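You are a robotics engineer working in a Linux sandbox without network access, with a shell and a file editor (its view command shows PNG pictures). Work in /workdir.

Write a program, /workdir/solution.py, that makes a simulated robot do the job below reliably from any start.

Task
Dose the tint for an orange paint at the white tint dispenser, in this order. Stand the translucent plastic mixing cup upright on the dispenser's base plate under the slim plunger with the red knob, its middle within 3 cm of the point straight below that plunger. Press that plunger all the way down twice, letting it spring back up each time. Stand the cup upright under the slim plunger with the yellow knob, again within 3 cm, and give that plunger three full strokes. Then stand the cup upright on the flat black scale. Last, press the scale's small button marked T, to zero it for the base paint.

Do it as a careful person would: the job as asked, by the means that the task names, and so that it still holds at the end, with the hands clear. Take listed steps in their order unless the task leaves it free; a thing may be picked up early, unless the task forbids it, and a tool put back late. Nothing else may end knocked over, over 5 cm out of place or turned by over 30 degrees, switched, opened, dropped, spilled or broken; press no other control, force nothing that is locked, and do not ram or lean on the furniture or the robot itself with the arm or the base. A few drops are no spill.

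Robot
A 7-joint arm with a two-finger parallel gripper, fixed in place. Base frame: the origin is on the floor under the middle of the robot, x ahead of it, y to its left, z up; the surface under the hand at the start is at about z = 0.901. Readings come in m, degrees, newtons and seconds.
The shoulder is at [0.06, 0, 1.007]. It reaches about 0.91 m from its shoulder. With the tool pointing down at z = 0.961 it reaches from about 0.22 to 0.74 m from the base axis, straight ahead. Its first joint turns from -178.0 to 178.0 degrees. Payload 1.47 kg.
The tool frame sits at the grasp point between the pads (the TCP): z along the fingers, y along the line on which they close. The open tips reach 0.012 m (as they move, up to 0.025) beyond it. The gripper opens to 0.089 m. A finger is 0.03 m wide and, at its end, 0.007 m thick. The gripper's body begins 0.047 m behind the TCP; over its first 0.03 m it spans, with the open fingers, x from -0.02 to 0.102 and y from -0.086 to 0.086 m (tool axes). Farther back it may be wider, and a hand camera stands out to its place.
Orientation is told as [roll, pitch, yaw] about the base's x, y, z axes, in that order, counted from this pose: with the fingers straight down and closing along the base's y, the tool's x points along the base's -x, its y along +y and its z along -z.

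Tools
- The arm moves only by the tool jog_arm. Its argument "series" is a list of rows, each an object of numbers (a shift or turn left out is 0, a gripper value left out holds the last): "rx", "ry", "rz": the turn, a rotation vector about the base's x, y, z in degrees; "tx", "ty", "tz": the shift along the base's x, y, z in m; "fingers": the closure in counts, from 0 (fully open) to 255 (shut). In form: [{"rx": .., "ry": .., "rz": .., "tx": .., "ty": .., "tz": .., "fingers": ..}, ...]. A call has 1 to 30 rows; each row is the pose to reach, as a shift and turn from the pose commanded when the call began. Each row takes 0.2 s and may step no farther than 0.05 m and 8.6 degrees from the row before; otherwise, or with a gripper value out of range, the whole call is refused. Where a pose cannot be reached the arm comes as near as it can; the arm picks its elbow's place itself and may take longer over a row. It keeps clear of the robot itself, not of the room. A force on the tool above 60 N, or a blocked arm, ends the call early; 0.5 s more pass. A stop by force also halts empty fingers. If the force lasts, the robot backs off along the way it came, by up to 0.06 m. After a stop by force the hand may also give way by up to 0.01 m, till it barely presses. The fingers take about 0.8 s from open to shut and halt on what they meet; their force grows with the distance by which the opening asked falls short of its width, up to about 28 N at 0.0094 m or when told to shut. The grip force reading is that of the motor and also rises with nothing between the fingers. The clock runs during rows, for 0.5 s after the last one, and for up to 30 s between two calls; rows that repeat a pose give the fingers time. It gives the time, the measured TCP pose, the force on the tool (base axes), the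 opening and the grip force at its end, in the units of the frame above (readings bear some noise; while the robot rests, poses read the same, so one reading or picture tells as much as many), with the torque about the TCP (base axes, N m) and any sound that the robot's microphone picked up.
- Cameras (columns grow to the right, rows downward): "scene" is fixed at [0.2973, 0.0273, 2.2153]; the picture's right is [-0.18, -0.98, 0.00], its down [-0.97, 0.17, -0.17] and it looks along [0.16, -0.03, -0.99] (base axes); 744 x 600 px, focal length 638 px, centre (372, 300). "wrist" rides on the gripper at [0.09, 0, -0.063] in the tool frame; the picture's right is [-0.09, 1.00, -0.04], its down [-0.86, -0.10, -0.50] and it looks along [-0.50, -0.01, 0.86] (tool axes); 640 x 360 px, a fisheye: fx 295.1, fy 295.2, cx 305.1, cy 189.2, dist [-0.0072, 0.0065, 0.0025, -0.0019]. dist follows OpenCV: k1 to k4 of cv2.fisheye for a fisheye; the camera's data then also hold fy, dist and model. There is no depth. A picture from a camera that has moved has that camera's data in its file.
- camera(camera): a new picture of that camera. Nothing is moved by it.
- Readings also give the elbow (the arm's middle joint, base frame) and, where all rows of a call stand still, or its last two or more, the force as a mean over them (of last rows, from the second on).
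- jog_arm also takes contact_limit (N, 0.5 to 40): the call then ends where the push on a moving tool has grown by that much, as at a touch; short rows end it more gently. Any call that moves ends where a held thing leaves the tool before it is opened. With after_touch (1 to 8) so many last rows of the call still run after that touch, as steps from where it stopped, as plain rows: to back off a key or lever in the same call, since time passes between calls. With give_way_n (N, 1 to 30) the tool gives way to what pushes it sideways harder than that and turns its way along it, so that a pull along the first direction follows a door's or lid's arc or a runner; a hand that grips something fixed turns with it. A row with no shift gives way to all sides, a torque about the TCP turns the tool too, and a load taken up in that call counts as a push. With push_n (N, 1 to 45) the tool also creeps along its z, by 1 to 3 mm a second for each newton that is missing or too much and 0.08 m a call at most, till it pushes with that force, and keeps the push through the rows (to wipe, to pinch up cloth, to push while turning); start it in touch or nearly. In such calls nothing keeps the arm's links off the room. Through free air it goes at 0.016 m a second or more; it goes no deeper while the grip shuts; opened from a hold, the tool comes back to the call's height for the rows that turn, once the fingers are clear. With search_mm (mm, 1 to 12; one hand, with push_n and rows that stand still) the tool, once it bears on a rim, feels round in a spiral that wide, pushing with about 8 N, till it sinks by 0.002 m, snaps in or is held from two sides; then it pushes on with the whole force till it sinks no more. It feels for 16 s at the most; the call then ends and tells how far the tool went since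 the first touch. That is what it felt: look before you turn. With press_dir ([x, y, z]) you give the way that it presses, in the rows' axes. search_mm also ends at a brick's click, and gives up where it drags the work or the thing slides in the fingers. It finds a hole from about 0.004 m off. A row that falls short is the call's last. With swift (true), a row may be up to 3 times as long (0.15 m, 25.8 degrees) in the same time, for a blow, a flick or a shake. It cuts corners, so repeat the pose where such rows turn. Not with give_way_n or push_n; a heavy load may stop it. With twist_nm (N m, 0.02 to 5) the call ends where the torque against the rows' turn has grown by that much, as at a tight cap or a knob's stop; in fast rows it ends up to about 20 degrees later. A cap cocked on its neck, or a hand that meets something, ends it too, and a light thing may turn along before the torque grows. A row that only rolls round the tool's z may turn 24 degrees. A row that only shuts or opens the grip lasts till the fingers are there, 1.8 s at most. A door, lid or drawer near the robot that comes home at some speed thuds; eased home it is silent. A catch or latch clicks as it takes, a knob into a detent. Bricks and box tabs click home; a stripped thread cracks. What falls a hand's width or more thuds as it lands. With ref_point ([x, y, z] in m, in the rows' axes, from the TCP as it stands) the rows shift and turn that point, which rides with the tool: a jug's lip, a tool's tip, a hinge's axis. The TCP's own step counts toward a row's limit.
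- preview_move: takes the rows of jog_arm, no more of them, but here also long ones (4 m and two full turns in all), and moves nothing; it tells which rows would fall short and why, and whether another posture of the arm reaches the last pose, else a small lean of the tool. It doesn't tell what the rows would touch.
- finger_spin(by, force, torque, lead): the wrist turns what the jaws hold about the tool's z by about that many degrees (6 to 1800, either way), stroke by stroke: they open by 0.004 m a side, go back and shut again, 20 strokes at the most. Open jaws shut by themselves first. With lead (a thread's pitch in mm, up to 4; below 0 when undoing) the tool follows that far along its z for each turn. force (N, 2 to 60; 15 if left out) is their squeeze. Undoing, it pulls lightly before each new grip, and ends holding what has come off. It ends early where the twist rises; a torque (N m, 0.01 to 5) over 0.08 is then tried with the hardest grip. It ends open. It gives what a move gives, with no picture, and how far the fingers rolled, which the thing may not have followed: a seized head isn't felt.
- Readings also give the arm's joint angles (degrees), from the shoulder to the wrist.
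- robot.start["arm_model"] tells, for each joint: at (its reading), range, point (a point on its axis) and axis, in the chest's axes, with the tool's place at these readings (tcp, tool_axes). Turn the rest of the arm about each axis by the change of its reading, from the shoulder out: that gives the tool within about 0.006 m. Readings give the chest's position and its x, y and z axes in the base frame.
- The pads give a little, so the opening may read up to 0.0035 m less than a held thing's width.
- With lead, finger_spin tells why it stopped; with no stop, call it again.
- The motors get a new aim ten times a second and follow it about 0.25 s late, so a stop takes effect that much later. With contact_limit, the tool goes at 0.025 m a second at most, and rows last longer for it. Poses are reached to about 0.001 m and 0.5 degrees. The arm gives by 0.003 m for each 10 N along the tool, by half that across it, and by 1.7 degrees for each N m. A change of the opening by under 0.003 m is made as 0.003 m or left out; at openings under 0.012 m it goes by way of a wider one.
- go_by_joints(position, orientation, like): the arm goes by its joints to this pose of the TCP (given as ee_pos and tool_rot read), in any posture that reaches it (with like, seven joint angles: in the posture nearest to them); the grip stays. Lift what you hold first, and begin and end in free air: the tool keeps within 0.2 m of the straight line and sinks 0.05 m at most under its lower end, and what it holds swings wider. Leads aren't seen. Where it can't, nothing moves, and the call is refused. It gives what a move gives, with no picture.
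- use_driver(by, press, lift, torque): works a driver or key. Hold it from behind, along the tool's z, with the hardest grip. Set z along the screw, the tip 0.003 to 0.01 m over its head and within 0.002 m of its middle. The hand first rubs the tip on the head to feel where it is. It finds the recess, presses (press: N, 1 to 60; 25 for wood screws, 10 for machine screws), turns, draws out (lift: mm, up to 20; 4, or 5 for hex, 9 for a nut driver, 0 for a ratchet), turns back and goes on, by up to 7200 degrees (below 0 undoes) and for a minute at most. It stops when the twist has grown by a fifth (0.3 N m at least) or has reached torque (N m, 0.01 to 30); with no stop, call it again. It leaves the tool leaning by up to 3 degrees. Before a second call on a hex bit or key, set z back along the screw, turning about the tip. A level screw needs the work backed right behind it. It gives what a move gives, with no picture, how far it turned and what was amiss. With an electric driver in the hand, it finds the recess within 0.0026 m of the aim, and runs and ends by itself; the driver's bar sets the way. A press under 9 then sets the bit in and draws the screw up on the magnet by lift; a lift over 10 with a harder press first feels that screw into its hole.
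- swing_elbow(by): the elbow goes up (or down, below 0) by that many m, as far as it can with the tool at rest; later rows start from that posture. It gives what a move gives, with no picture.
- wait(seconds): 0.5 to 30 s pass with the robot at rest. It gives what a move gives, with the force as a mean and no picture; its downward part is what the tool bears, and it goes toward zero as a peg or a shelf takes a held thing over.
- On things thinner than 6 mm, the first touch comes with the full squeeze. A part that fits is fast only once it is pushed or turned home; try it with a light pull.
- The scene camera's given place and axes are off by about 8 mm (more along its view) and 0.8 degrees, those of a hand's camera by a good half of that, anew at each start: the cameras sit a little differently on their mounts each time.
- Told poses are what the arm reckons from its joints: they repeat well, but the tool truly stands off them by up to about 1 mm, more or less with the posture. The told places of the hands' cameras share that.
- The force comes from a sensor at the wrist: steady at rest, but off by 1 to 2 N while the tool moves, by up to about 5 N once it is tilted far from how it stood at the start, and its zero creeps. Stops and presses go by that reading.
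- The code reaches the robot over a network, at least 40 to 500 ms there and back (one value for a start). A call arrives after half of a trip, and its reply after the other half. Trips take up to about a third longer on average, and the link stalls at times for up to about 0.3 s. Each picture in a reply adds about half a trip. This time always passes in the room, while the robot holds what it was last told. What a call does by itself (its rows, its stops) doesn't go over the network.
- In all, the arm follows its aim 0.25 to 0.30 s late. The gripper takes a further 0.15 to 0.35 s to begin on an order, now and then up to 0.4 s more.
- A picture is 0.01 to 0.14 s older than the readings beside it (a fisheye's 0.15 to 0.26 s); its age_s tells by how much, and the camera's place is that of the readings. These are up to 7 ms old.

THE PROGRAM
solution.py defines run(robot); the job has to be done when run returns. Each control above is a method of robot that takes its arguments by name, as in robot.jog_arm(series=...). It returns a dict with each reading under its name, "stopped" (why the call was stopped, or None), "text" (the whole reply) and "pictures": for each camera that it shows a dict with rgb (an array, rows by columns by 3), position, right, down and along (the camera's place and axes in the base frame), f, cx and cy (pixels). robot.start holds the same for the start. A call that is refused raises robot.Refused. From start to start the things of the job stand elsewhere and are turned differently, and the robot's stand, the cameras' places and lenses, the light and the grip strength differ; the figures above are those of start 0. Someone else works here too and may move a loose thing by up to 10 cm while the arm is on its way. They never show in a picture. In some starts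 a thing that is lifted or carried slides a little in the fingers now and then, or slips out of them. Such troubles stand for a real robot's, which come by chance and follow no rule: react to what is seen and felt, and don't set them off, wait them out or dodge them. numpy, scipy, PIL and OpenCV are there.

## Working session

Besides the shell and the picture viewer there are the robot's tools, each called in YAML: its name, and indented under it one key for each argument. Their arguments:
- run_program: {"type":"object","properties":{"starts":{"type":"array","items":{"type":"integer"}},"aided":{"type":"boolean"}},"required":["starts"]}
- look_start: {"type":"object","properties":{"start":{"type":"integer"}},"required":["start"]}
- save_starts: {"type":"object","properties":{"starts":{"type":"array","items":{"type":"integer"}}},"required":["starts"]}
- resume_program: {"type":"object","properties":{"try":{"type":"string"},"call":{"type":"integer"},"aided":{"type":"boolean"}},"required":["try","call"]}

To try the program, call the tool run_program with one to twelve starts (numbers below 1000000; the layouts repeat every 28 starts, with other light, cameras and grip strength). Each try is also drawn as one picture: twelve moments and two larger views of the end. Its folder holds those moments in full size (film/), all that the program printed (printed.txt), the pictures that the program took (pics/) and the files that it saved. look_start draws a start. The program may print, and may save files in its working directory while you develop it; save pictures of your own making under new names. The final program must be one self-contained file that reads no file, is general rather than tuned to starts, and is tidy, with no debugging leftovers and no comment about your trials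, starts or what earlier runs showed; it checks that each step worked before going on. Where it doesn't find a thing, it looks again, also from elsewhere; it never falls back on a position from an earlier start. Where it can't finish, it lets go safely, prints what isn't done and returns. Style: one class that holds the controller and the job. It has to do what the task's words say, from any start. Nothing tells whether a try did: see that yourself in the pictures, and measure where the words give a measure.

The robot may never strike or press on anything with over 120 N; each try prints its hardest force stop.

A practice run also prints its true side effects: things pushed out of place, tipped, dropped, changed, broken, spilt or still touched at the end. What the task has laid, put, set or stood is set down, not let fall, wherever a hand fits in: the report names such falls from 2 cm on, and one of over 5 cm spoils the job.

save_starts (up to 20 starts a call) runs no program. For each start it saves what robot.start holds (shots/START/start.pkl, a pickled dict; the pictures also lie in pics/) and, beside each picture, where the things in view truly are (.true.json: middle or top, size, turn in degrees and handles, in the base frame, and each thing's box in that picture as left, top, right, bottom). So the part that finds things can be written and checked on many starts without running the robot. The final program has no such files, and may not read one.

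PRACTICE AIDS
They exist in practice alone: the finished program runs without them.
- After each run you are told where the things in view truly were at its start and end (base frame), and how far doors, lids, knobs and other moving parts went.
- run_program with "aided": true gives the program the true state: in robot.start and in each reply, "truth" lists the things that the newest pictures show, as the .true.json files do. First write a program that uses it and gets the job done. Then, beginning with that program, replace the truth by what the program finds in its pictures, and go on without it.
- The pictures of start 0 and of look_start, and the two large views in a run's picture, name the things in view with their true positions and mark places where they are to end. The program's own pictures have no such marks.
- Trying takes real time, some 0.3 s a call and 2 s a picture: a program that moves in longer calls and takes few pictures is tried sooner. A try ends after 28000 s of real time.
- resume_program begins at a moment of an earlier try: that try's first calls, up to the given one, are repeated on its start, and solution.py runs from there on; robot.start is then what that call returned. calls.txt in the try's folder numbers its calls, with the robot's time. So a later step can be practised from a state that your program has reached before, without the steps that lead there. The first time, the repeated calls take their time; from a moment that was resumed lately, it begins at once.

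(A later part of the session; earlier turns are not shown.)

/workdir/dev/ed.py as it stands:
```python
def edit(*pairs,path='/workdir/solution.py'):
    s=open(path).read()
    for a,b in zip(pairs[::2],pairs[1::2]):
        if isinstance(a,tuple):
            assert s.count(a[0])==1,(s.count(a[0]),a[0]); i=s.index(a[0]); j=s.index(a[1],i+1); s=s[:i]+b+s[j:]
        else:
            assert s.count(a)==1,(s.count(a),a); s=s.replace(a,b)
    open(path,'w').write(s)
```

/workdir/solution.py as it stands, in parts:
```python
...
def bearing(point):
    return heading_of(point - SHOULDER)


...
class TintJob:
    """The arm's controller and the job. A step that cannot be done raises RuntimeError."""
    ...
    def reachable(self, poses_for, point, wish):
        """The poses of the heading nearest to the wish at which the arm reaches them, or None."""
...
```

run_program:
  starts: [196,197]

```text
start 196: the program crashed; ended at 252 s after 204 calls; force stops 0; side effects: none; picture: runs/014_start196/film.png
truly, at the start (base frame, m): mixing cup middle [0.442, -0.064, 0.957], turned 91.0 degrees; tint dispenser stand top [0.626, -0.114, 0.913], turned -94.0 degrees; red tint plunger middle [0.63, 0.067, 1.271], slid to -0.0 (shut 0.0, open 0.016); yellow tint plunger middle [0.62, -0.053, 1.271], slid to -0.0 (shut 0.0, open 0.016); paint scale pan top [0.468, 0.224, 0.919], turned -95.0 degrees; paint scale tare button middle [0.36, 0.179, 0.92], slid to -0.0 (shut 0.0, open 0.002); air vent cover middle [0.368, 0.057, 0.911], turned 176.0 degrees; blue tint plunger middle [0.611, -0.173, 1.271], slid to -0.0 (shut 0.0, open 0.016); paddle stick middle [0.314, -0.124, 0.904], turned -94.0 degrees; paint tin lid middle [0.407, -0.272, 1.011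], turned -46.0 degrees; paint scale middle [0.45, 0.226, 0.91], turned -95.0 degrees; white base tin middle [0.407, -0.272, 0.955], turned -46.0 degrees; black tint plunger middle [0.602, -0.292, 1.271], slid to -0.0 (shut 0.0, open 0.016)
truly, at the end (base frame, m): mixing cup middle [0.469, 0.223, 0.975], turned 139.0 degrees; tint dispenser stand top [0.626, -0.114, 0.913], turned -94.0 degrees; red tint plunger middle [0.63, 0.067, 1.271], slid to -0.0 (shut 0.0, open 0.016); yellow tint plunger middle [0.62, -0.053, 1.271], slid to -0.0 (shut 0.0, open 0.016); paint scale pan top [0.468, 0.224, 0.919], turned -95.0 degrees; paint scale tare button middle [0.36, 0.179, 0.92], slid to -0.0 (shut 0.0, open 0.002); paint scale middle [0.45, 0.226, 0.91], turned -95.0 degrees; air vent cover middle [0.368, 0.057, 0.911], turned 176.0 degrees; paddle stick middle [0.314, -0.124, 0.904], turned -94.0 degrees
truly, parts that move: red tint plunger slides from 0 (shut) to 16 (open) mm: -0 at the start, -0 to 16 on the way, -0 at the end; yellow tint plunger slides from 0 (shut) to 16 (open) mm: -0 at the start, -0 to 16 on the way, -0 at the end; paint scale tare button slides from 0 (shut) to 2 (open) mm: -0 at the start, -0 to -0 on the way, -0 at the end; blue tint plunger slides from 0 (shut) to 16 (open) mm: -0 at the start, -0 to -0 on the way, -0 at the end; black tint plunger slides from 0 (shut) to 16 (open) mm: -0 at the start, -0 to -0 on the way, -0 at the end; label printer print button slides from 0 (shut) to 4 (open) mm: -0 at the start, -0 to -0 on the way, -0 at the end; label printer power switch turns from -12 (shut) to 12 (open) degrees: -12 at the start, -12 to -12 on the way, -12 at the end; label printer lid turns from 0 (shut) to 100 (open)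 degrees: -0 at the start, -0 to -0 on the way, -0 at the end
Done: find the dispenser.
Done: find the cup.
The cup stands 2 mm from the point below the red plunger.
The red plunger went down 16.3 mm.
The red plunger went down 16.4 mm.
Done: dose the red tint.
The cup stands 4 mm from the point below the yellow plunger.
The yellow plunger went down 15.5 mm.
The yellow plunger went down 15.3 mm.
The yellow plunger went down 15.3 mm.
Done: dose the yellow tint.
Done: stand the cup on the scale.
Traceback (most recent call last):
  File "solution.py", line 802, in run
    TintJob(robot).run()
    ~~~~~~~~~~~~~~~~~~^^
  File "solution.py", line 416, in run
    step()
    ~~~~^^
  File "solution.py", line 492, in tare
    plan = self.reachable(poses, top, bearing(top) - 35)
                                 ^^^
NameError: name 'top' is not defined

start 197: the program crashed; ended at 258 s after 182 calls; force stops 0; side effects: none; picture: runs/014_start197/film.png
truly, at the start (base frame, m): mixing cup middle [0.428, 0.05, 0.956], turned 79.0 degrees; tint dispenser stand top [0.642, -0.043, 0.913], turned -94.0 degrees; red tint plunger middle [0.644, 0.137, 1.27], slid to -0.0 (shut 0.0, open 0.016); yellow tint plunger middle [0.636, 0.017, 1.27], slid to -0.0 (shut 0.0, open 0.016); paint scale pan top [0.474, 0.422, 0.919], turned -85.0 degrees; paint scale tare button middle [0.375, 0.359, 0.92], slid to -0.0 (shut 0.0, open 0.002); paint tin lid middle [0.437, -0.081, 1.011], turned -91.0 degrees; blue tint plunger middle [0.627, -0.102, 1.27], slid to -0.0 (shut 0.0, open 0.016); white base tin middle [0.437, -0.081, 0.954], turned -91.0 degrees; paddle stick middle [0.338, 0.063, 0.903], turned -94.0 degrees; air vent cover middle [0.392, 0.251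, 0.911], turned 163.0 degrees; black tint plunger middle [0.619, -0.222, 1.27], slid to -0.0 (shut 0.0, open 0.016); eggshell paint tin middle [0.391, -0.219, 0.965], turned -44.0 degrees
truly, at the end (base frame, m): mixing cup middle [0.476, 0.422, 0.974], turned 128.0 degrees; tint dispenser stand top [0.642, -0.043, 0.913], turned -94.0 degrees; red tint plunger middle [0.644, 0.137, 1.27], slid to -0.0 (shut 0.0, open 0.016); yellow tint plunger middle [0.636, 0.017, 1.27], slid to -0.0 (shut 0.0, open 0.016); paint scale pan top [0.474, 0.422, 0.919], turned -85.0 degrees; paint scale tare button middle [0.375, 0.359, 0.92], slid to -0.0 (shut 0.0, open 0.002); paint scale middle [0.456, 0.421, 0.91], turned -85.0 degrees; air vent cover middle [0.392, 0.251, 0.911], turned 163.0 degrees; paddle stick middle [0.338, 0.063, 0.903], turned -94.0 degrees
truly, parts that move: red tint plunger slides from 0 (shut) to 16 (open) mm: -0 at the start, -0 to 16 on the way, -0 at the end; yellow tint plunger slides from 0 (shut) to 16 (open) mm: -0 at the start, -0 to 16 on the way, -0 at the end; paint scale tare button slides from 0 (shut) to 2 (open) mm: -0 at the start, -0 to -0 on the way, -0 at the end; blue tint plunger slides from 0 (shut) to 16 (open) mm: -0 at the start, -0 to -0 on the way, -0 at the end; black tint plunger slides from 0 (shut) to 16 (open) mm: -0 at the start, -0 to -0 on the way, -0 at the end; label printer print button slides from 0 (shut) to 4 (open) mm: -0 at the start, -0 to -0 on the way, -0 at the end; label printer power switch turns from -12 (shut) to 12 (open) degrees: -12 at the start, -12 to -12 on the way, -12 at the end; label printer lid turns from 0 (shut) to 100 (open) degrees: -0 at the start, -0 to -0 on the way, -0 at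 the end
Done: find the dispenser.
Done: find the cup.
The cup stands 2 mm from the point below the red plunger.
The red plunger went down 16.3 mm.
The red plunger went down 16.4 mm.
Done: dose the red tint.
The cup stands 6 mm from the point below the yellow plunger.
The yellow plunger went down 14.8 mm.
The yellow plunger went down 14.8 mm.
The yellow plunger went down 14.6 mm.
Done: dose the yellow tint.
Done: stand the cup on the scale.
Traceback (most recent call last):
  File "solution.py", line 802, in run
    TintJob(robot).run()
    ~~~~~~~~~~~~~~~~~~^^
  File "solution.py", line 416, in run
    step()
    ~~~~^^
  File "solution.py", line 492, in tare
    plan = self.reachable(poses, top, bearing(top) - 35)
                                 ^^^
NameError: name 'top' is not defined
```

```bash
cd /workdir && python3 - <<'E'
import sys; sys.path.insert(0,'dev')
from ed import edit
edit('self.reachable(poses, top, bearing(top) - 35)','self.reachable(poses, button, bearing(button) - 35)')
E
python3 -m pyflakes solution.py 2>&1 | head; cat runs/014_start196/calls.txt | cut -c1-200 | head -220
```

```text
python3.13: No module named pyflakes
1 0.2 s camera
2 0.7 s preview_move
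3 3.4 s jog_arm
4 4.5 s jog_arm
5 4.8 s camera
6 5.2 s preview_move
7 7.2 s jog_arm
8 8.3 s jog_arm
9 8.6 s camera
10 9.1 s preview_move
11 11.7 s jog_arm
12 12.7 s jog_arm
13 13.1 s camera
14 13.8 s preview_move
15 14.9 s jog_arm
16 16.0 s jog_arm
17 16.3 s camera
18 17.8 s preview_move
19 19.7 s jog_arm
20 20.7 s jog_arm
21 21.1 s camera
22 22.3 s preview_move
23 23.4 s jog_arm
24 24.4 s jog_arm
25 24.7 s camera
26 25.9 s preview_move
27 26.2 s preview_move
28 28.2 s jog_arm
29 29.3 s jog_arm
30 29.6 s camera
31 31.4 s jog_arm
32 35.4 s jog_arm
33 37.3 s jog_arm
34 38.7 s jog_arm
35 39.8 s jog_arm
36 40.1 s camera
37 42.9 s jog_arm
38 43.9 s jog_arm
39 44.2 s camera
40 46.9 s jog_arm
41 48.0 s jog_arm
42 48.3 s camera
43 50.1 s jog_arm
44 51.7 s jog_arm
45 53.4 s jog_arm
46 55.8 s jog_arm
47 56.1 s preview_move
48 58.2 s jog_arm
49 59.2 s jog_arm
50 59.5 s camera
51 62.9 s jog_arm
52 64.7 s jog_arm
53 66.4 s swing_elbow
54 67.7 s swing_elbow
55 68.8 s jog_arm
56 69.8 s jog_arm
57 70.1 s camera
58 71.4 s jog_arm
59 73.3 s jog_arm
60 74.4 s jog_arm
61 75.4 s jog_arm
62 76.5 s jog_arm
63 77.5 s jog_arm
64 78.5 s jog_arm
65 79.6 s jog_arm
66 81.6 s jog_arm
67 82.6 s jog_arm
68 83.6 s jog_arm
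69 83.9 s camera
70 85.1 s jog_arm
71 87.0 s jog_arm
72 88.0 s jog_arm
73 89.0 s jog_arm
74 90.0 s jog_arm
75 91.0 s jog_arm
76 92.1 s jog_arm
77 93.2 s jog_arm
78 94.2 s jog_arm
79 96.2 s jog_arm
80 97.2 s jog_arm
81 98.2 s jog_arm
82 98.5 s camera
83 100.7 s jog_arm
84 101.1 s preview_move
85 103.5 s jog_arm
86 104.5 s jog_arm
87 104.8 s camera
88 106.1 s preview_move
89 106.4 s preview_move
90 108.6 s jog_arm
91 109.6 s jog_arm
92 110.0 s camera
93 112.2 s jog_arm
94 113.2 s jog_arm
95 113.5 s camera
96 115.2 s jog_arm
97 119.2 s jog_arm
98 121.4 s jog_arm
99 122.6 s jog_arm
100 123.7 s jog_arm
101 124.0 s camera
102 126.9 s jog_arm
103 127.9 s jog_arm
104 128.2 s camera
105 130.0 s jog_arm
106 131.7 s jog_arm
107 133.4 s jog_arm
108 135.8 s jog_arm
109 136.1 s preview_move
110 137.9 s jog_arm
111 139.0 s jog_arm
112 139.2 s camera
113 142.6 s jog_arm
114 144.2 s jog_arm
115 145.5 s swing_elbow
116 146.5 s jog_arm
117 147.6 s jog_arm
118 147.9 s camera
119 149.0 s jog_arm
120 151.0 s jog_arm
121 152.1 s jog_arm
122 153.1 s jog_arm
123 154.1 s jog_arm
124 155.1 s jog_arm
125 156.2 s jog_arm
126 157.2 s jog_arm
127 159.2 s jog_arm
128 160.2 s jog_arm
129 161.4 s jog_arm
130 161.7 s camera
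131 162.8 s jog_arm
132 164.7 s jog_arm
133 165.8 s jog_arm
134 166.9 s jog_arm
135 167.9 s jog_arm
136 169.0 s jog_arm
137 170.0 s jog_arm
138 171.1 s jog_arm
139 173.1 s jog_arm
140 174.1 s jog_arm
141 175.1 s jog_arm
142 175.4 s camera
143 176.6 s jog_arm
144 178.6 s jog_arm
145 179.6 s jog_arm
146 180.7 s jog_arm
147 181.8 s jog_arm
148 182.8 s jog_arm
149 183.8 s jog_arm
150 184.8 s jog_arm
151 186.9 s jog_arm
152 188.0 s jog_arm
153 189.0 s jog_arm
154 189.3 s camera
155 191.3 s jog_arm
156 191.6 s preview_move
157 195.1 s jog_arm
158 196.1 s jog_arm
159 196.4 s camera
160 196.9 s preview_move
161 199.9 s jog_arm
162 200.9 s jog_arm
163 201.2 s camera
164 202.5 s preview_move
165 202.8 s preview_move
166 204.8 s jog_arm
167 205.9 s jog_arm
168 206.2 s camera
169 208.3 s jog_arm
170 209.3 s jog_arm
171 209.7 s camera
172 211.4 s jog_arm
173 215.4 s jog_arm
174 217.6 s jog_arm
175 218.9 s jog_arm
176 219.9 s jog_arm
177 220.2 s camera
178 222.7 s jog_arm
179 223.7 s jog_arm
180 224.0 s camera
181 226.5 s jog_arm
182 227.6 s jog_arm
183 227.9 s camera
184 230.6 s jog_arm
185 231.7 s jog_arm
186 232.0 s camera
187 233.8 s jog_arm
188 234.8 s jog_arm
189 235.1 s camera
190 236.9 s jog_arm
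191 238.5 s jog_arm
192 240.4 s jog_arm
193 240.7 s preview_move
194 242.7 s jog_arm
195 243.7 s jog_arm
196 244.0 s camera
197 244.5 s preview_move
198 246.2 s jog_arm
199 247.2 s jog_arm
200 247.5 s camera
201 248.7 s preview_move
202 250.3 s jog_arm
203 251.3 s jog_arm
204 251.6 s camera
```

View /workdir/runs/014_start196/film.png

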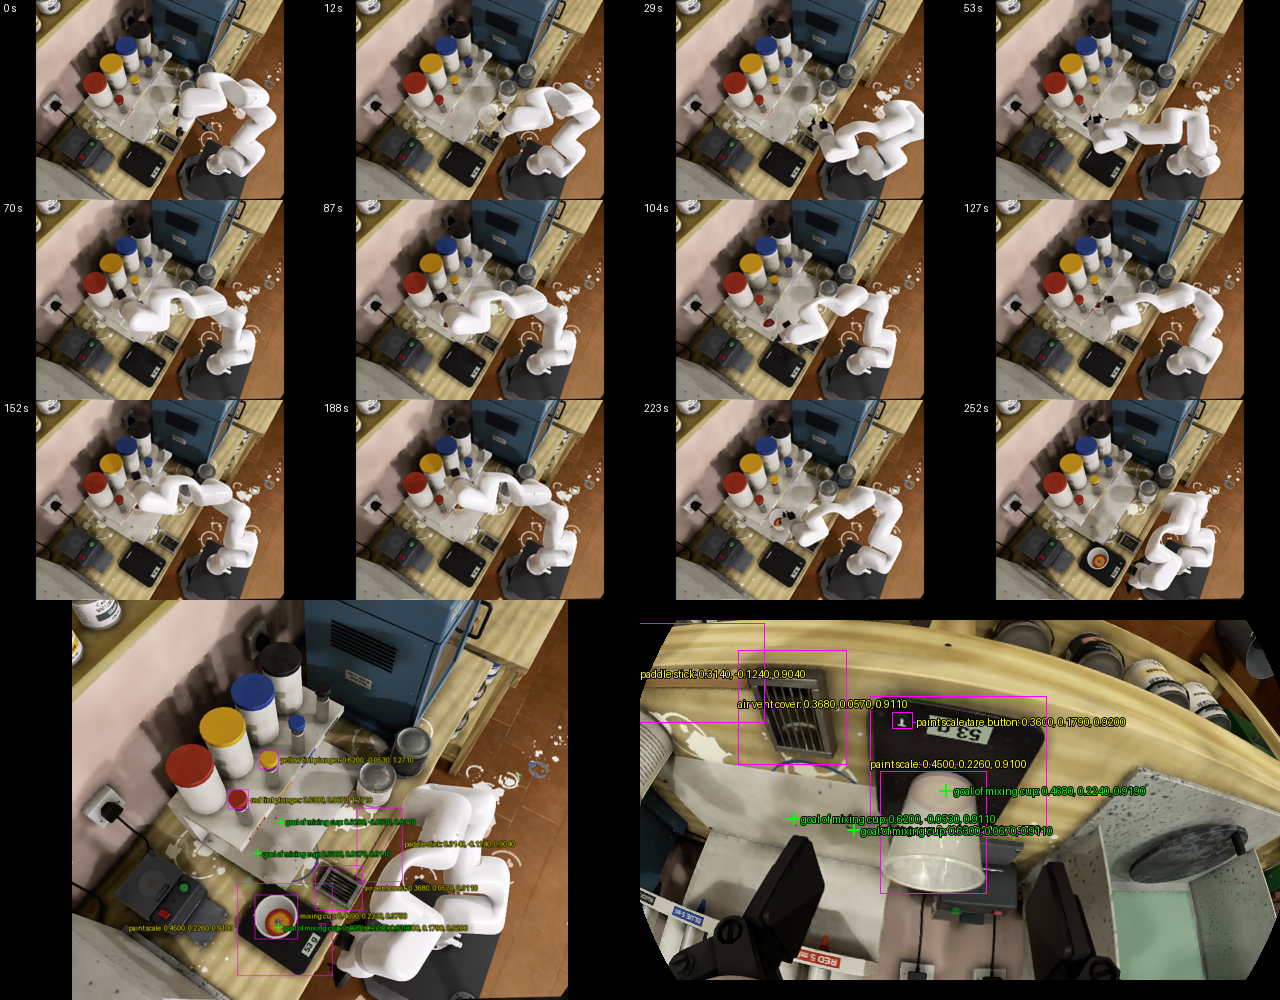

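run_program:
  starts: [198,199,200]

```text
start 198: the program ran to its end; ended at 249 s after 218 calls; force stops 0; side effects: none; picture: runs/015_start198/film.png
truly, at the start (base frame, m): mixing cup middle [0.401, 0.105, 0.948], turned 56.0 degrees; tint dispenser stand top [0.608, 0.12, 0.905], turned -84.0 degrees; red tint plunger middle [0.58, 0.298, 1.262], slid to -0.0 (shut 0.0, open 0.016); yellow tint plunger middle [0.592, 0.178, 1.262], slid to -0.0 (shut 0.0, open 0.016); paint scale pan top [0.371, 0.424, 0.911], turned -88.0 degrees; paint scale tare button middle [0.268, 0.366, 0.912], slid to -0.0 (shut 0.0, open 0.002); paint tin lid middle [0.427, -0.078, 1.003], turned -33.0 degrees; blue tint plunger middle [0.604, 0.059, 1.262], slid to -0.0 (shut 0.0, open 0.016); black tint plunger middle [0.616, -0.06, 1.262], slid to -0.0 (shut 0.0, open 0.016); white base tin middle [0.427, -0.078, 0.946], turned -33.0 degrees; paddle stick middle [0.303, 0.056, 0.895], turned -84.0 degrees; eggshell paint tin middle [0.403, -0.217, 0.957], turned -107.0 degrees; air vent cover middle [0.329, 0.237, 0.903], turned 162.0 degrees
truly, at the end (base frame, m): mixing cup middle [0.372, 0.426, 0.966], turned 132.0 degrees; tint dispenser stand top [0.608, 0.12, 0.905], turned -84.0 degrees; red tint plunger middle [0.58, 0.298, 1.262], slid to -0.0 (shut 0.0, open 0.016); yellow tint plunger middle [0.592, 0.178, 1.262], slid to -0.0 (shut 0.0, open 0.016); paint scale pan top [0.371, 0.424, 0.911], turned -88.0 degrees; paint scale tare button middle [0.268, 0.366, 0.912], slid to -0.0 (shut 0.0, open 0.002); paint scale middle [0.353, 0.423, 0.902], turned -88.0 degrees; air vent cover middle [0.329, 0.237, 0.903], turned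 162.0 degrees; paddle stick middle [0.303, 0.056, 0.895], turned -84.0 degrees; label printer print button middle [0.639, 0.515, 0.999], slid to -0.0 (shut 0.0, open 0.004); label printer power switch middle [0.632, 0.594, 0.996], turned to -12.0 degrees (shut -12.0, open 12.0)
truly, parts that move: red tint plunger slides from 0 (shut) to 16 (open) mm: -0 at the start, -0 to 16 on the way, -0 at the end; yellow tint plunger slides from 0 (shut) to 16 (open) mm: -0 at the start, -0 to 16 on the way, -0 at the end; paint scale tare button slides from 0 (shut) to 2 (open) mm: -0 at the start, -0 to 2 on the way, -0 at the end; blue tint plunger slides from 0 (shut) to 16 (open) mm: -0 at the start, -0 to -0 on the way, -0 at the end; black tint plunger slides from 0 (shut) to 16 (open) mm: -0 at the start, -0 to -0 on the way, -0 at the end; spray booth fan switch turns from -12 (shut) to 12 (open) degrees: -12 at the start, -12 to -12 on the way, -12 at the end; label printer print button slides from 0 (shut) to 4 (open) mm: -0 at the start, -0 to -0 on the way, -0 at the end; label printer power switch turns from -12 (shut) to 12 (open) degrees: -12 at the start, -12 to -12 on the way, -12 at the end
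Done: find the dispenser.
Done: find the cup.
The cup stands 2 mm from the point below the red plunger.
The red plunger went down 17.3 mm.
The red plunger went down 17.4 mm.
Done: dose the red tint.
The fingers met something on their way to the cup.
The cup stands 4 mm from the point below the yellow plunger.
The yellow plunger went down 14.3 mm.
The yellow plunger went down 14.2 mm.
The yellow plunger went down 14.1 mm.
Done: dose the yellow tint.
Done: stand the cup on the scale.
Done: zero the scale.

start 199: the program ran to its end; ended at 232 s after 232 calls; force stops 1, the hardest at 60 N; side effects: none; picture: runs/015_start199/film.png
truly, at the start (base frame, m): mixing cup middle [0.395, -0.312, 0.959], turned 138.0 degrees; tint dispenser stand top [0.468, -0.522, 0.916], turned -135.0 degrees; red tint plunger middle [0.588, -0.387, 1.274], slid to -0.0 (shut 0.0, open 0.016); yellow tint plunger middle [0.503, -0.473, 1.274], slid to -0.0 (shut 0.0, open 0.016); paint scale pan top [0.656, -0.065, 0.922], turned -144.0 degrees; paint scale tare button middle [0.55, -0.013, 0.923], slid to -0.0 (shut 0.0, open 0.002); air vent cover middle [0.486, -0.127, 0.914], turned 144.0 degrees; paddle stick middle [0.299, -0.247, 0.907], turned -135.0 degrees; paint scale middle [0.645, -0.05, 0.913], turned -144.0 degrees
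truly, at the end (base frame, m): mixing cup middle [0.653, -0.066, 0.977], turned 175.0 degrees; tint dispenser stand top [0.468, -0.522, 0.916], turned -135.0 degrees; red tint plunger middle [0.588, -0.387, 1.274], slid to -0.0 (shut 0.0, open 0.016); yellow tint plunger middle [0.503, -0.473, 1.274], slid to -0.0 (shut 0.0, open 0.016); paint scale pan top [0.656, -0.065, 0.922], turned -144.0 degrees; paint scale tare button middle [0.551, -0.013, 0.923], slid to -0.0 (shut 0.0, open 0.002); paint scale middle [0.646, -0.05, 0.913], turned -144.0 degrees; air vent cover middle [0.486, -0.127, 0.914], turned 144.0 degrees; spray booth fan switch middle [0.787, 0.062, 1.375], turned to -12.0 degrees (shut -12.0, open 12.0); label printer print button middle [0.792, -0.294, 1.01], slid to -0.0 (shut 0.0, open 0.004); label printer power switch middle [0.848, -0.237, 1.007], turned to -12.0 degrees (shut -12.0, open 12.0); paddle stick middle [0.299, -0.247, 0.907], turned -135.0 degrees
truly, parts that move: red tint plunger slides from 0 (shut) to 16 (open) mm: -0 at the start, -0 to 16 on the way, -0 at the end; yellow tint plunger slides from 0 (shut) to 16 (open) mm: -0 at the start, -0 to 16 on the way, -0 at the end; paint scale tare button slides from 0 (shut) to 2 (open) mm: -0 at the start, -0 to 2 on the way, -0 at the end; blue tint plunger slides from 0 (shut) to 16 (open) mm: -0 at the start, -0 to -0 on the way, -0 at the end; black tint plunger slides from 0 (shut) to 16 (open) mm: -0 at the start, -0 to -0 on the way, -0 at the end; spray booth fan switch turns from -12 (shut) to 12 (open) degrees: -12 at the start, -12 to -12 on the way, -12 at the end; label printer print button slides from 0 (shut) to 4 (open) mm: -0 at the start, -0 to -0 on the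 way, -0 at the end; label printer power switch turns from -12 (shut) to 12 (open) degrees: -12 at the start, -12 to -12 on the way, -12 at the end
Done: find the dispenser.
Done: find the cup.
The cup stands 5 mm from the point below the red plunger.
The red plunger went down 17.5 mm.
The red plunger went down 17.6 mm.
Done: dose the red tint.
The cup stands 5 mm from the point below the yellow plunger.
The yellow plunger went down 17.0 mm.
The yellow plunger went down 16.8 mm.
The yellow plunger went down 17.1 mm.
Done: dose the yellow tint.
Done: stand the cup on the scale.
Done: zero the scale.

start 200: the program ran to its end; ended at 356 s after 245 calls; force stops 0; side effects: none; picture: runs/015_start200/film.png
truly, at the start (base frame, m): mixing cup middle [0.484, 0.077, 0.953], turned -176.0 degrees; tint dispenser stand top [0.682, -0.009, 0.91], turned -84.0 degrees; red tint plunger middle [0.652, 0.169, 1.267], slid to -0.0 (shut 0.0, open 0.016); yellow tint plunger middle [0.666, 0.049, 1.267], slid to -0.0 (shut 0.0, open 0.016); paint scale pan top [0.448, 0.38, 0.916], turned -97.0 degrees; paint scale tare button middle [0.338, 0.338, 0.917], slid to -0.0 (shut 0.0, open 0.002); paint tin lid middle [0.48, -0.103, 1.008], turned -50.0 degrees; blue tint plunger middle [0.679, -0.07, 1.267], slid to -0.0 (shut 0.0, open 0.016); air vent cover middle [0.39, 0.214, 0.908], turned -173.0 degrees; paddle stick middle [0.367, 0.019, 0.9], turned -84.0 degrees; white base tin middle [0.48, -0.103, 0.951], turned -50.0 degrees; black tint plunger middle [0.692, -0.189, 1.267], slid to -0.0 (shut 0.0, open 0.016); paint scale middle [0.43, 0.382, 0.907], turned -97.0 degrees
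truly, at the end (base frame, m): mixing cup middle [0.448, 0.377, 0.971], turned -136.0 degrees; tint dispenser stand top [0.682, -0.009, 0.91], turned -84.0 degrees; red tint plunger middle [0.652, 0.169, 1.267], slid to -0.0 (shut 0.0, open 0.016); yellow tint plunger middle [0.666, 0.049, 1.267], slid to -0.0 (shut 0.0, open 0.016); paint scale tare button middle [0.338, 0.338, 0.917], slid to -0.0 (shut 0.0, open 0.002); paint scale middle [0.43, 0.382, 0.907], turned -97.0 degrees; air vent cover middle [0.39, 0.214, 0.908], turned -173.0 degrees; paddle stick middle [0.367, 0.019, 0.9], turned -84.0 degrees; label printer print button middle [0.709, 0.386, 1.004], slid to -0.0 (shut 0.0, open 0.004); label printer power switch middle [0.701, 0.466, 1.001], turned to -12.0 degrees (shut -12.0, open 12.0); spray booth fan switch middle [0.43, 0.607, 1.368], turned to -12.0 degrees (shut -12.0, open 12.0)
truly, parts that move: red tint plunger slides from 0 (shut) to 16 (open) mm: -0 at the start, -0 to 16 on the way, -0 at the end; yellow tint plunger slides from 0 (shut) to 16 (open) mm: -0 at the start, -0 to 16 on the way, -0 at the end; paint scale tare button slides from 0 (shut) to 2 (open) mm: -0 at the start, -0 to 2 on the way, -0 at the end; blue tint plunger slides from 0 (shut) to 16 (open) mm: -0 at the start, -0 to -0 on the way, -0 at the end; black tint plunger slides from 0 (shut) to 16 (open) mm: -0 at the start, -0 to -0 on the way, -0 at the end; spray booth fan switch turns from -12 (shut) to 12 (open) degrees: -12 at the start, -12 to -12 on the way, -12 at the end; label printer print button slides from 0 (shut) to 4 (open) mm: -0 at the start, -0 to -0 on the way, -0 at the end; label printer power switch turns from -12 (shut) to 12 (open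) degrees: -12 at the start, -12 to -12 on the way, -12 at the end
Done: find the dispenser.
Done: find the cup.
The fingers met something on their way to the cup.
The fingers met something on their way to the cup.
The cup stands 4 mm from the point below the red plunger.
The red plunger went down 16.7 mm.
The red plunger went down 16.8 mm.
Done: dose the red tint.
The cup stands 4 mm from the point below the yellow plunger.
The yellow plunger went down 16.2 mm.
The yellow plunger went down 16.1 mm.
The yellow plunger went down 16.0 mm.
Done: dose the yellow tint.
Done: stand the cup on the scale.
Done: zero the scale.
```

```bash
cd /workdir && cp solution.py dev/main.py && sed -i "s#path='/workdir/solution.py'#path='/workdir/dev/main.py'#" dev/ed.py && cat > dev/dbg.py <<'E'


# ---- development logger ----
import sys as _sys, pickle as _pk
class _Log:
    def __init__(s, r):
        s.r = r; s.start = r.start; s.Refused = r.Refused; s.n = 0; s.f = open('log.txt', 'w'); s.truth = {}; s.rec = []; s.pics = 0
        s.keep(r.start)
    def keep(s, rep):
        t = rep.get('truth')
        if t: s.truth = t
    def w(s, t): s.f.write(t + '\n'); s.f.flush()
    def __getattr__(s, name):
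        fn = getattr(s.r, name)
        def call(**k):
            st = []; f = _sys._getframe(1)
            while f and f.f_code.co_name != 'run':
                if f.f_code.co_name not in ('shift', 'move', '<lambda>', 'views_of'): st.append(f.f_code.co_name)
                f = f.f_back
            s.n += 1
            rep = fn(**k); s.keep(rep)
            a = {x: y for x, y in k.items() if x != 'series'}
            t = f"{s.n} {'/'.join(st[::-1])} {name} {a or ''}"
            if 'series' in k:
                l = k['series'][-1]
                t += f" n={len(k['series'])} d={[round(1000*l.get(x,0)) for x in ('tx','ty','tz')]} r={[round(l.get(x,0)) for x in ('rx','ry','rz')]} {l.get('fingers','')}"
            if 'ee_pos' in rep:
                t += f" -> t={rep['time_s']} p={rep['ee_pos']} F={rep['force']} gap={rep['finger_gap']} J={[round(j) for j in rep['joint angles']]} {rep.get('heard','')} {rep['stopped'] or ''} {'OUTOFREACH' if 'out of reach' in rep['text'] else ''}"
            elif name == 'preview_move': t += ' SHORT' if 'fall short' in rep['text'] else ''
            s.rec.append((s.n, st, name, k, {x: y for x, y in rep.items() if x != 'pictures'}))
            s.w(t)
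            return rep
        return call
def _true(L, name):
    t = L.truth
    if isinstance(t, dict):
        t = [x for v in t.values() for x in (v if isinstance(v, list) else v.get('things', []))]
    for x in t or []:
        if x.get('name') == name: return x
def run(robot):
    L = _Log(robot); G = globals(); np.set_printoptions(precision=4, suppress=True)
    G = TintJob.run.__globals__
    calls = []
    def wrap(n):
        fn = G[n]
        def w(*a, **k):
            out = fn(*a, **k)
            extra = ''
            if n == 'fit_cup':
                x = _true(L, 'mixing cup')
                if x: extra = f" TRUE {x.get('middle')}"
                if out is not None: extra = f" mid {out[0] + 0.055 * out[1]}" + extra
            L.w(f"      {n} -> {out}{extra}")
            calls.append((L.n, n, a, k, out, L.truth))
            return out
        G[n] = w
    for n in ('fit_cup', 'scale_panel', 'knob_near', 'knob_from_two_views', 'knobs_from_above', 'mount_error', 'reads_zero', 'black_around'):
        if n in G: wrap(n)
    job = TintJob(L)
    try:
        job.run()
    finally:
        _pk.dump({'rec': L.rec, 'calls': calls, 'state': {k: v for k, v in vars(job).items() if k not in ('robot', 'reading')}}, open('log.pkl', 'wb'))
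E
cat > dev/build.sh <<'E'
#!/bin/bash
cd /workdir
if [ "$1" = debug ]; then cat dev/main.py dev/dbg.py $2 > solution.py; else cp dev/main.py solution.py; fi
python3 -c "import solution" && echo built
E
chmod +x dev/build.sh; dev/build.sh debug; sed -n 1,40p dev/collect.py | grep -n truth; grep -n "truth" dev/base.py | head; ls runs/015_start199 runs/015_start199/pics | head -30; du -sh runs/015_start199; df -h . | tail -1
```

```text
built
12:    T={t['name']:t for t in robot.start['truth']}
16:        for t in r['truth']:
20:        if PICS: LOG.append(dict(tag=tag,cam=cam,pic=p,truth=dict(T),seen=seen is not None,pos=r['ee_pos'],rot=r['tool_rot'],gap=r['finger_gap']))
runs/015_start199:
calls.txt
film
film.png
pics
printed.txt
solution.py

runs/015_start199/pics:
000_scene.json
000_scene.png
000_wrist.json
000_wrist.png
001_scene.json
001_scene.png
005_wrist.json
005_wrist.png
010_wrist.json
010_wrist.png
014_wrist.json
014_wrist.png
019_wrist.json
019_wrist.png
023_wrist.json
023_wrist.png
028_wrist.json
028_wrist.png
034_wrist.json
034_wrist.png
041_wrist.json
18M	runs/015_start199
/dev/vda        252G  2.5G   79G   4% /
```

run_program:
  starts: [198,199,200]
  aided: true

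```text
start 198: the program ran to its end; ended at 265 s after 231 calls; force stops 0; side effects: none; picture: runs/016_start198/film.png
truly, at the start (base frame, m): mixing cup middle [0.401, 0.105, 0.948], turned 56.0 degrees; tint dispenser stand top [0.608, 0.12, 0.905], turned -84.0 degrees; red tint plunger middle [0.58, 0.298, 1.262], slid to -0.0 (shut 0.0, open 0.016); yellow tint plunger middle [0.592, 0.178, 1.262], slid to -0.0 (shut 0.0, open 0.016); paint scale pan top [0.371, 0.424, 0.911], turned -88.0 degrees; paint scale tare button middle [0.268, 0.366, 0.912], slid to -0.0 (shut 0.0, open 0.002); paint tin lid middle [0.427, -0.078, 1.003], turned -33.0 degrees; blue tint plunger middle [0.604, 0.059, 1.262], slid to -0.0 (shut 0.0, open 0.016); black tint plunger middle [0.616, -0.06, 1.262], slid to -0.0 (shut 0.0, open 0.016); white base tin middle [0.427, -0.078, 0.946], turned -33.0 degrees; paddle stick middle [0.303, 0.056, 0.895], turned -84.0 degrees; eggshell paint tin middle [0.403, -0.217, 0.957], turned -107.0 degrees; air vent cover middle [0.329, 0.237, 0.903], turned 162.0 degrees
truly, at the end (base frame, m): mixing cup middle [0.367, 0.422, 0.966], turned 87.0 degrees; tint dispenser stand top [0.608, 0.12, 0.905], turned -84.0 degrees; red tint plunger middle [0.58, 0.298, 1.262], slid to -0.0 (shut 0.0, open 0.016); yellow tint plunger middle [0.592, 0.178, 1.262], slid to -0.0 (shut 0.0, open 0.016); paint scale pan top [0.371, 0.424, 0.911], turned -88.0 degrees; paint scale tare button middle [0.268, 0.366, 0.912], slid to -0.0 (shut 0.0, open 0.002); paint scale middle [0.353, 0.423, 0.902], turned -88.0 degrees; air vent cover middle [0.329, 0.237, 0.903], turned 162.0 degrees; paddle stick middle [0.303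, 0.056, 0.895], turned -84.0 degrees; label printer print button middle [0.639, 0.515, 0.999], slid to -0.0 (shut 0.0, open 0.004); label printer power switch middle [0.632, 0.594, 0.996], turned to -12.0 degrees (shut -12.0, open 12.0)
truly, parts that move: red tint plunger slides from 0 (shut) to 16 (open) mm: -0 at the start, -0 to 16 on the way, -0 at the end; yellow tint plunger slides from 0 (shut) to 16 (open) mm: -0 at the start, -0 to 16 on the way, -0 at the end; paint scale tare button slides from 0 (shut) to 2 (open) mm: -0 at the start, -0 to 2 on the way, -0 at the end; blue tint plunger slides from 0 (shut) to 16 (open) mm: -0 at the start, -0 to -0 on the way, -0 at the end; black tint plunger slides from 0 (shut) to 16 (open) mm: -0 at the start, -0 to -0 on the way, -0 at the end; spray booth fan switch turns from -12 (shut) to 12 (open) degrees: -12 at the start, -12 to -12 on the way, -12 at the end; label printer print button slides from 0 (shut) to 4 (open) mm: -0 at the start, -0 to -0 on the way, -0 at the end; label printer power switch turns from -12 (shut) to 12 (open) degrees: -12 at the start, -12 to -12 on the way, -12 at the end
Done: find the dispenser.
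Done: find the cup.
The cup stands 2 mm from the point below the red plunger.
The red plunger went down 17.3 mm.
The red plunger went down 17.4 mm.
Done: dose the red tint.
The fingers met something on their way to the cup.
The fingers met something on their way to the cup.
The cup stands 4 mm from the point below the yellow plunger.
The yellow plunger went down 14.5 mm.
The yellow plunger went down 14.3 mm.
The yellow plunger went down 14.2 mm.
Done: dose the yellow tint.
Done: stand the cup on the scale.
Done: zero the scale.

start 199: the program ran to its end; ended at 239 s after 234 calls; force stops 0; side effects: none; picture: runs/016_start199/film.png
truly, at the start (base frame, m): mixing cup middle [0.395, -0.312, 0.959], turned 138.0 degrees; tint dispenser stand top [0.468, -0.522, 0.916], turned -135.0 degrees; red tint plunger middle [0.588, -0.387, 1.274], slid to -0.0 (shut 0.0, open 0.016); yellow tint plunger middle [0.503, -0.473, 1.274], slid to -0.0 (shut 0.0, open 0.016); paint scale pan top [0.656, -0.065, 0.922], turned -144.0 degrees; paint scale tare button middle [0.55, -0.013, 0.923], slid to -0.0 (shut 0.0, open 0.002); air vent cover middle [0.486, -0.127, 0.914], turned 144.0 degrees; paddle stick middle [0.299, -0.247, 0.907], turned -135.0 degrees; paint scale middle [0.645, -0.05, 0.913], turned -144.0 degrees
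truly, at the end (base frame, m): mixing cup middle [0.652, -0.066, 0.977], turned 179.0 degrees; tint dispenser stand top [0.468, -0.522, 0.916], turned -135.0 degrees; red tint plunger middle [0.588, -0.387, 1.274], slid to -0.0 (shut 0.0, open 0.016); yellow tint plunger middle [0.503, -0.473, 1.274], slid to -0.0 (shut 0.0, open 0.016); paint scale pan top [0.656, -0.065, 0.922], turned -144.0 degrees; paint scale tare button middle [0.551, -0.013, 0.923], slid to -0.0 (shut 0.0, open 0.002); paint scale middle [0.646, -0.05, 0.913], turned -144.0 degrees; air vent cover middle [0.486, -0.127, 0.914], turned 144.0 degrees; spray booth fan switch middle [0.787, 0.062, 1.375], turned to -12.0 degrees (shut -12.0, open 12.0); label printer print button middle [0.792, -0.294, 1.01], slid to -0.0 (shut 0.0, open 0.004); label printer power switch middle [0.848, -0.237, 1.007], turned to -12.0 degrees (shut -12.0, open 12.0); paddle stick middle [0.299, -0.247, 0.907], turned -135.0 degrees
truly, parts that move: red tint plunger slides from 0 (shut) to 16 (open) mm: -0 at the start, -0 to 16 on the way, -0 at the end; yellow tint plunger slides from 0 (shut) to 16 (open) mm: -0 at the start, -0 to 16 on the way, -0 at the end; paint scale tare button slides from 0 (shut) to 2 (open) mm: -0 at the start, -0 to 2 on the way, -0 at the end; blue tint plunger slides from 0 (shut) to 16 (open) mm: -0 at the start, -0 to -0 on the way, -0 at the end; black tint plunger slides from 0 (shut) to 16 (open) mm: -0 at the start, -0 to -0 on the way, -0 at the end; spray booth fan switch turns from -12 (shut) to 12 (open) degrees: -12 at the start, -12 to -12 on the way, -12 at the end; label printer print button slides from 0 (shut) to 4 (open) mm: -0 at the start, -0 to -0 on the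 way, -0 at the end; label printer power switch turns from -12 (shut) to 12 (open) degrees: -12 at the start, -12 to -12 on the way, -12 at the end
Done: find the dispenser.
Done: find the cup.
The cup stands 5 mm from the point below the red plunger.
The red plunger went down 17.0 mm.
The red plunger went down 17.1 mm.
Done: dose the red tint.
The cup stands 5 mm from the point below the yellow plunger.
The yellow plunger went down 16.1 mm.
The yellow plunger went down 16.1 mm.
The yellow plunger went down 16.4 mm.
Done: dose the yellow tint.
Done: stand the cup on the scale.
Done: zero the scale.

start 200: the program ran to its end; ended at 370 s after 293 calls; force stops 0; side effects: none; picture: runs/016_start200/film.png
truly, at the start (base frame, m): mixing cup middle [0.484, 0.077, 0.953], turned -176.0 degrees; tint dispenser stand top [0.682, -0.009, 0.91], turned -84.0 degrees; red tint plunger middle [0.652, 0.169, 1.267], slid to -0.0 (shut 0.0, open 0.016); yellow tint plunger middle [0.666, 0.049, 1.267], slid to -0.0 (shut 0.0, open 0.016); paint scale pan top [0.448, 0.38, 0.916], turned -97.0 degrees; paint scale tare button middle [0.338, 0.338, 0.917], slid to -0.0 (shut 0.0, open 0.002); paint tin lid middle [0.48, -0.103, 1.008], turned -50.0 degrees; blue tint plunger middle [0.679, -0.07, 1.267], slid to -0.0 (shut 0.0, open 0.016); air vent cover middle [0.39, 0.214, 0.908], turned -173.0 degrees; paddle stick middle [0.367, 0.019, 0.9], turned -84.0 degrees; white base tin middle [0.48, -0.103, 0.951], turned -50.0 degrees; black tint plunger middle [0.692, -0.189, 1.267], slid to -0.0 (shut 0.0, open 0.016); paint scale middle [0.43, 0.382, 0.907], turned -97.0 degrees
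truly, at the end (base frame, m): mixing cup middle [0.445, 0.377, 0.971], turned -146.0 degrees; tint dispenser stand top [0.682, -0.009, 0.91], turned -84.0 degrees; red tint plunger middle [0.652, 0.169, 1.267], slid to -0.0 (shut 0.0, open 0.016); yellow tint plunger middle [0.666, 0.049, 1.267], slid to -0.0 (shut 0.0, open 0.016); paint scale tare button middle [0.338, 0.338, 0.917], slid to -0.0 (shut 0.0, open 0.002); paint scale middle [0.43, 0.382, 0.907], turned -97.0 degrees; air vent cover middle [0.39, 0.214, 0.908], turned -173.0 degrees; paddle stick middle [0.367, 0.019, 0.9], turned -84.0 degrees; label printer print button middle [0.709, 0.386, 1.004], slid to -0.0 (shut 0.0, open 0.004); label printer power switch middle [0.701, 0.466, 1.001], turned to -12.0 degrees (shut -12.0, open 12.0); spray booth fan switch middle [0.43, 0.607, 1.368], turned to -12.0 degrees (shut -12.0, open 12.0)
truly, parts that move: red tint plunger slides from 0 (shut) to 16 (open) mm: -0 at the start, -0 to 16 on the way, -0 at the end; yellow tint plunger slides from 0 (shut) to 16 (open) mm: -0 at the start, -0 to 16 on the way, -0 at the end; paint scale tare button slides from 0 (shut) to 2 (open) mm: -0 at the start, -0 to 2 on the way, -0 at the end; blue tint plunger slides from 0 (shut) to 16 (open) mm: -0 at the start, -0 to -0 on the way, -0 at the end; black tint plunger slides from 0 (shut) to 16 (open) mm: -0 at the start, -0 to -0 on the way, -0 at the end; spray booth fan switch turns from -12 (shut) to 12 (open) degrees: -12 at the start, -12 to -12 on the way, -12 at the end; label printer print button slides from 0 (shut) to 4 (open) mm: -0 at the start, -0 to -0 on the way, -0 at the end; label printer power switch turns from -12 (shut) to 12 (open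) degrees: -12 at the start, -12 to -12 on the way, -12 at the end
Done: find the dispenser.
Done: find the cup.
The cup stands 8 mm from the point below the red plunger.
The red plunger went down 16.6 mm.
The red plunger went down 16.7 mm.
Done: dose the red tint.
The cup stands 3 mm from the point below the yellow plunger.
The yellow plunger went down 15.9 mm.
The yellow plunger went down 16.2 mm.
The yellow plunger went down 15.9 mm.
Done: dose the yellow tint.
Done: stand the cup on the scale.
Done: zero the scale.
```

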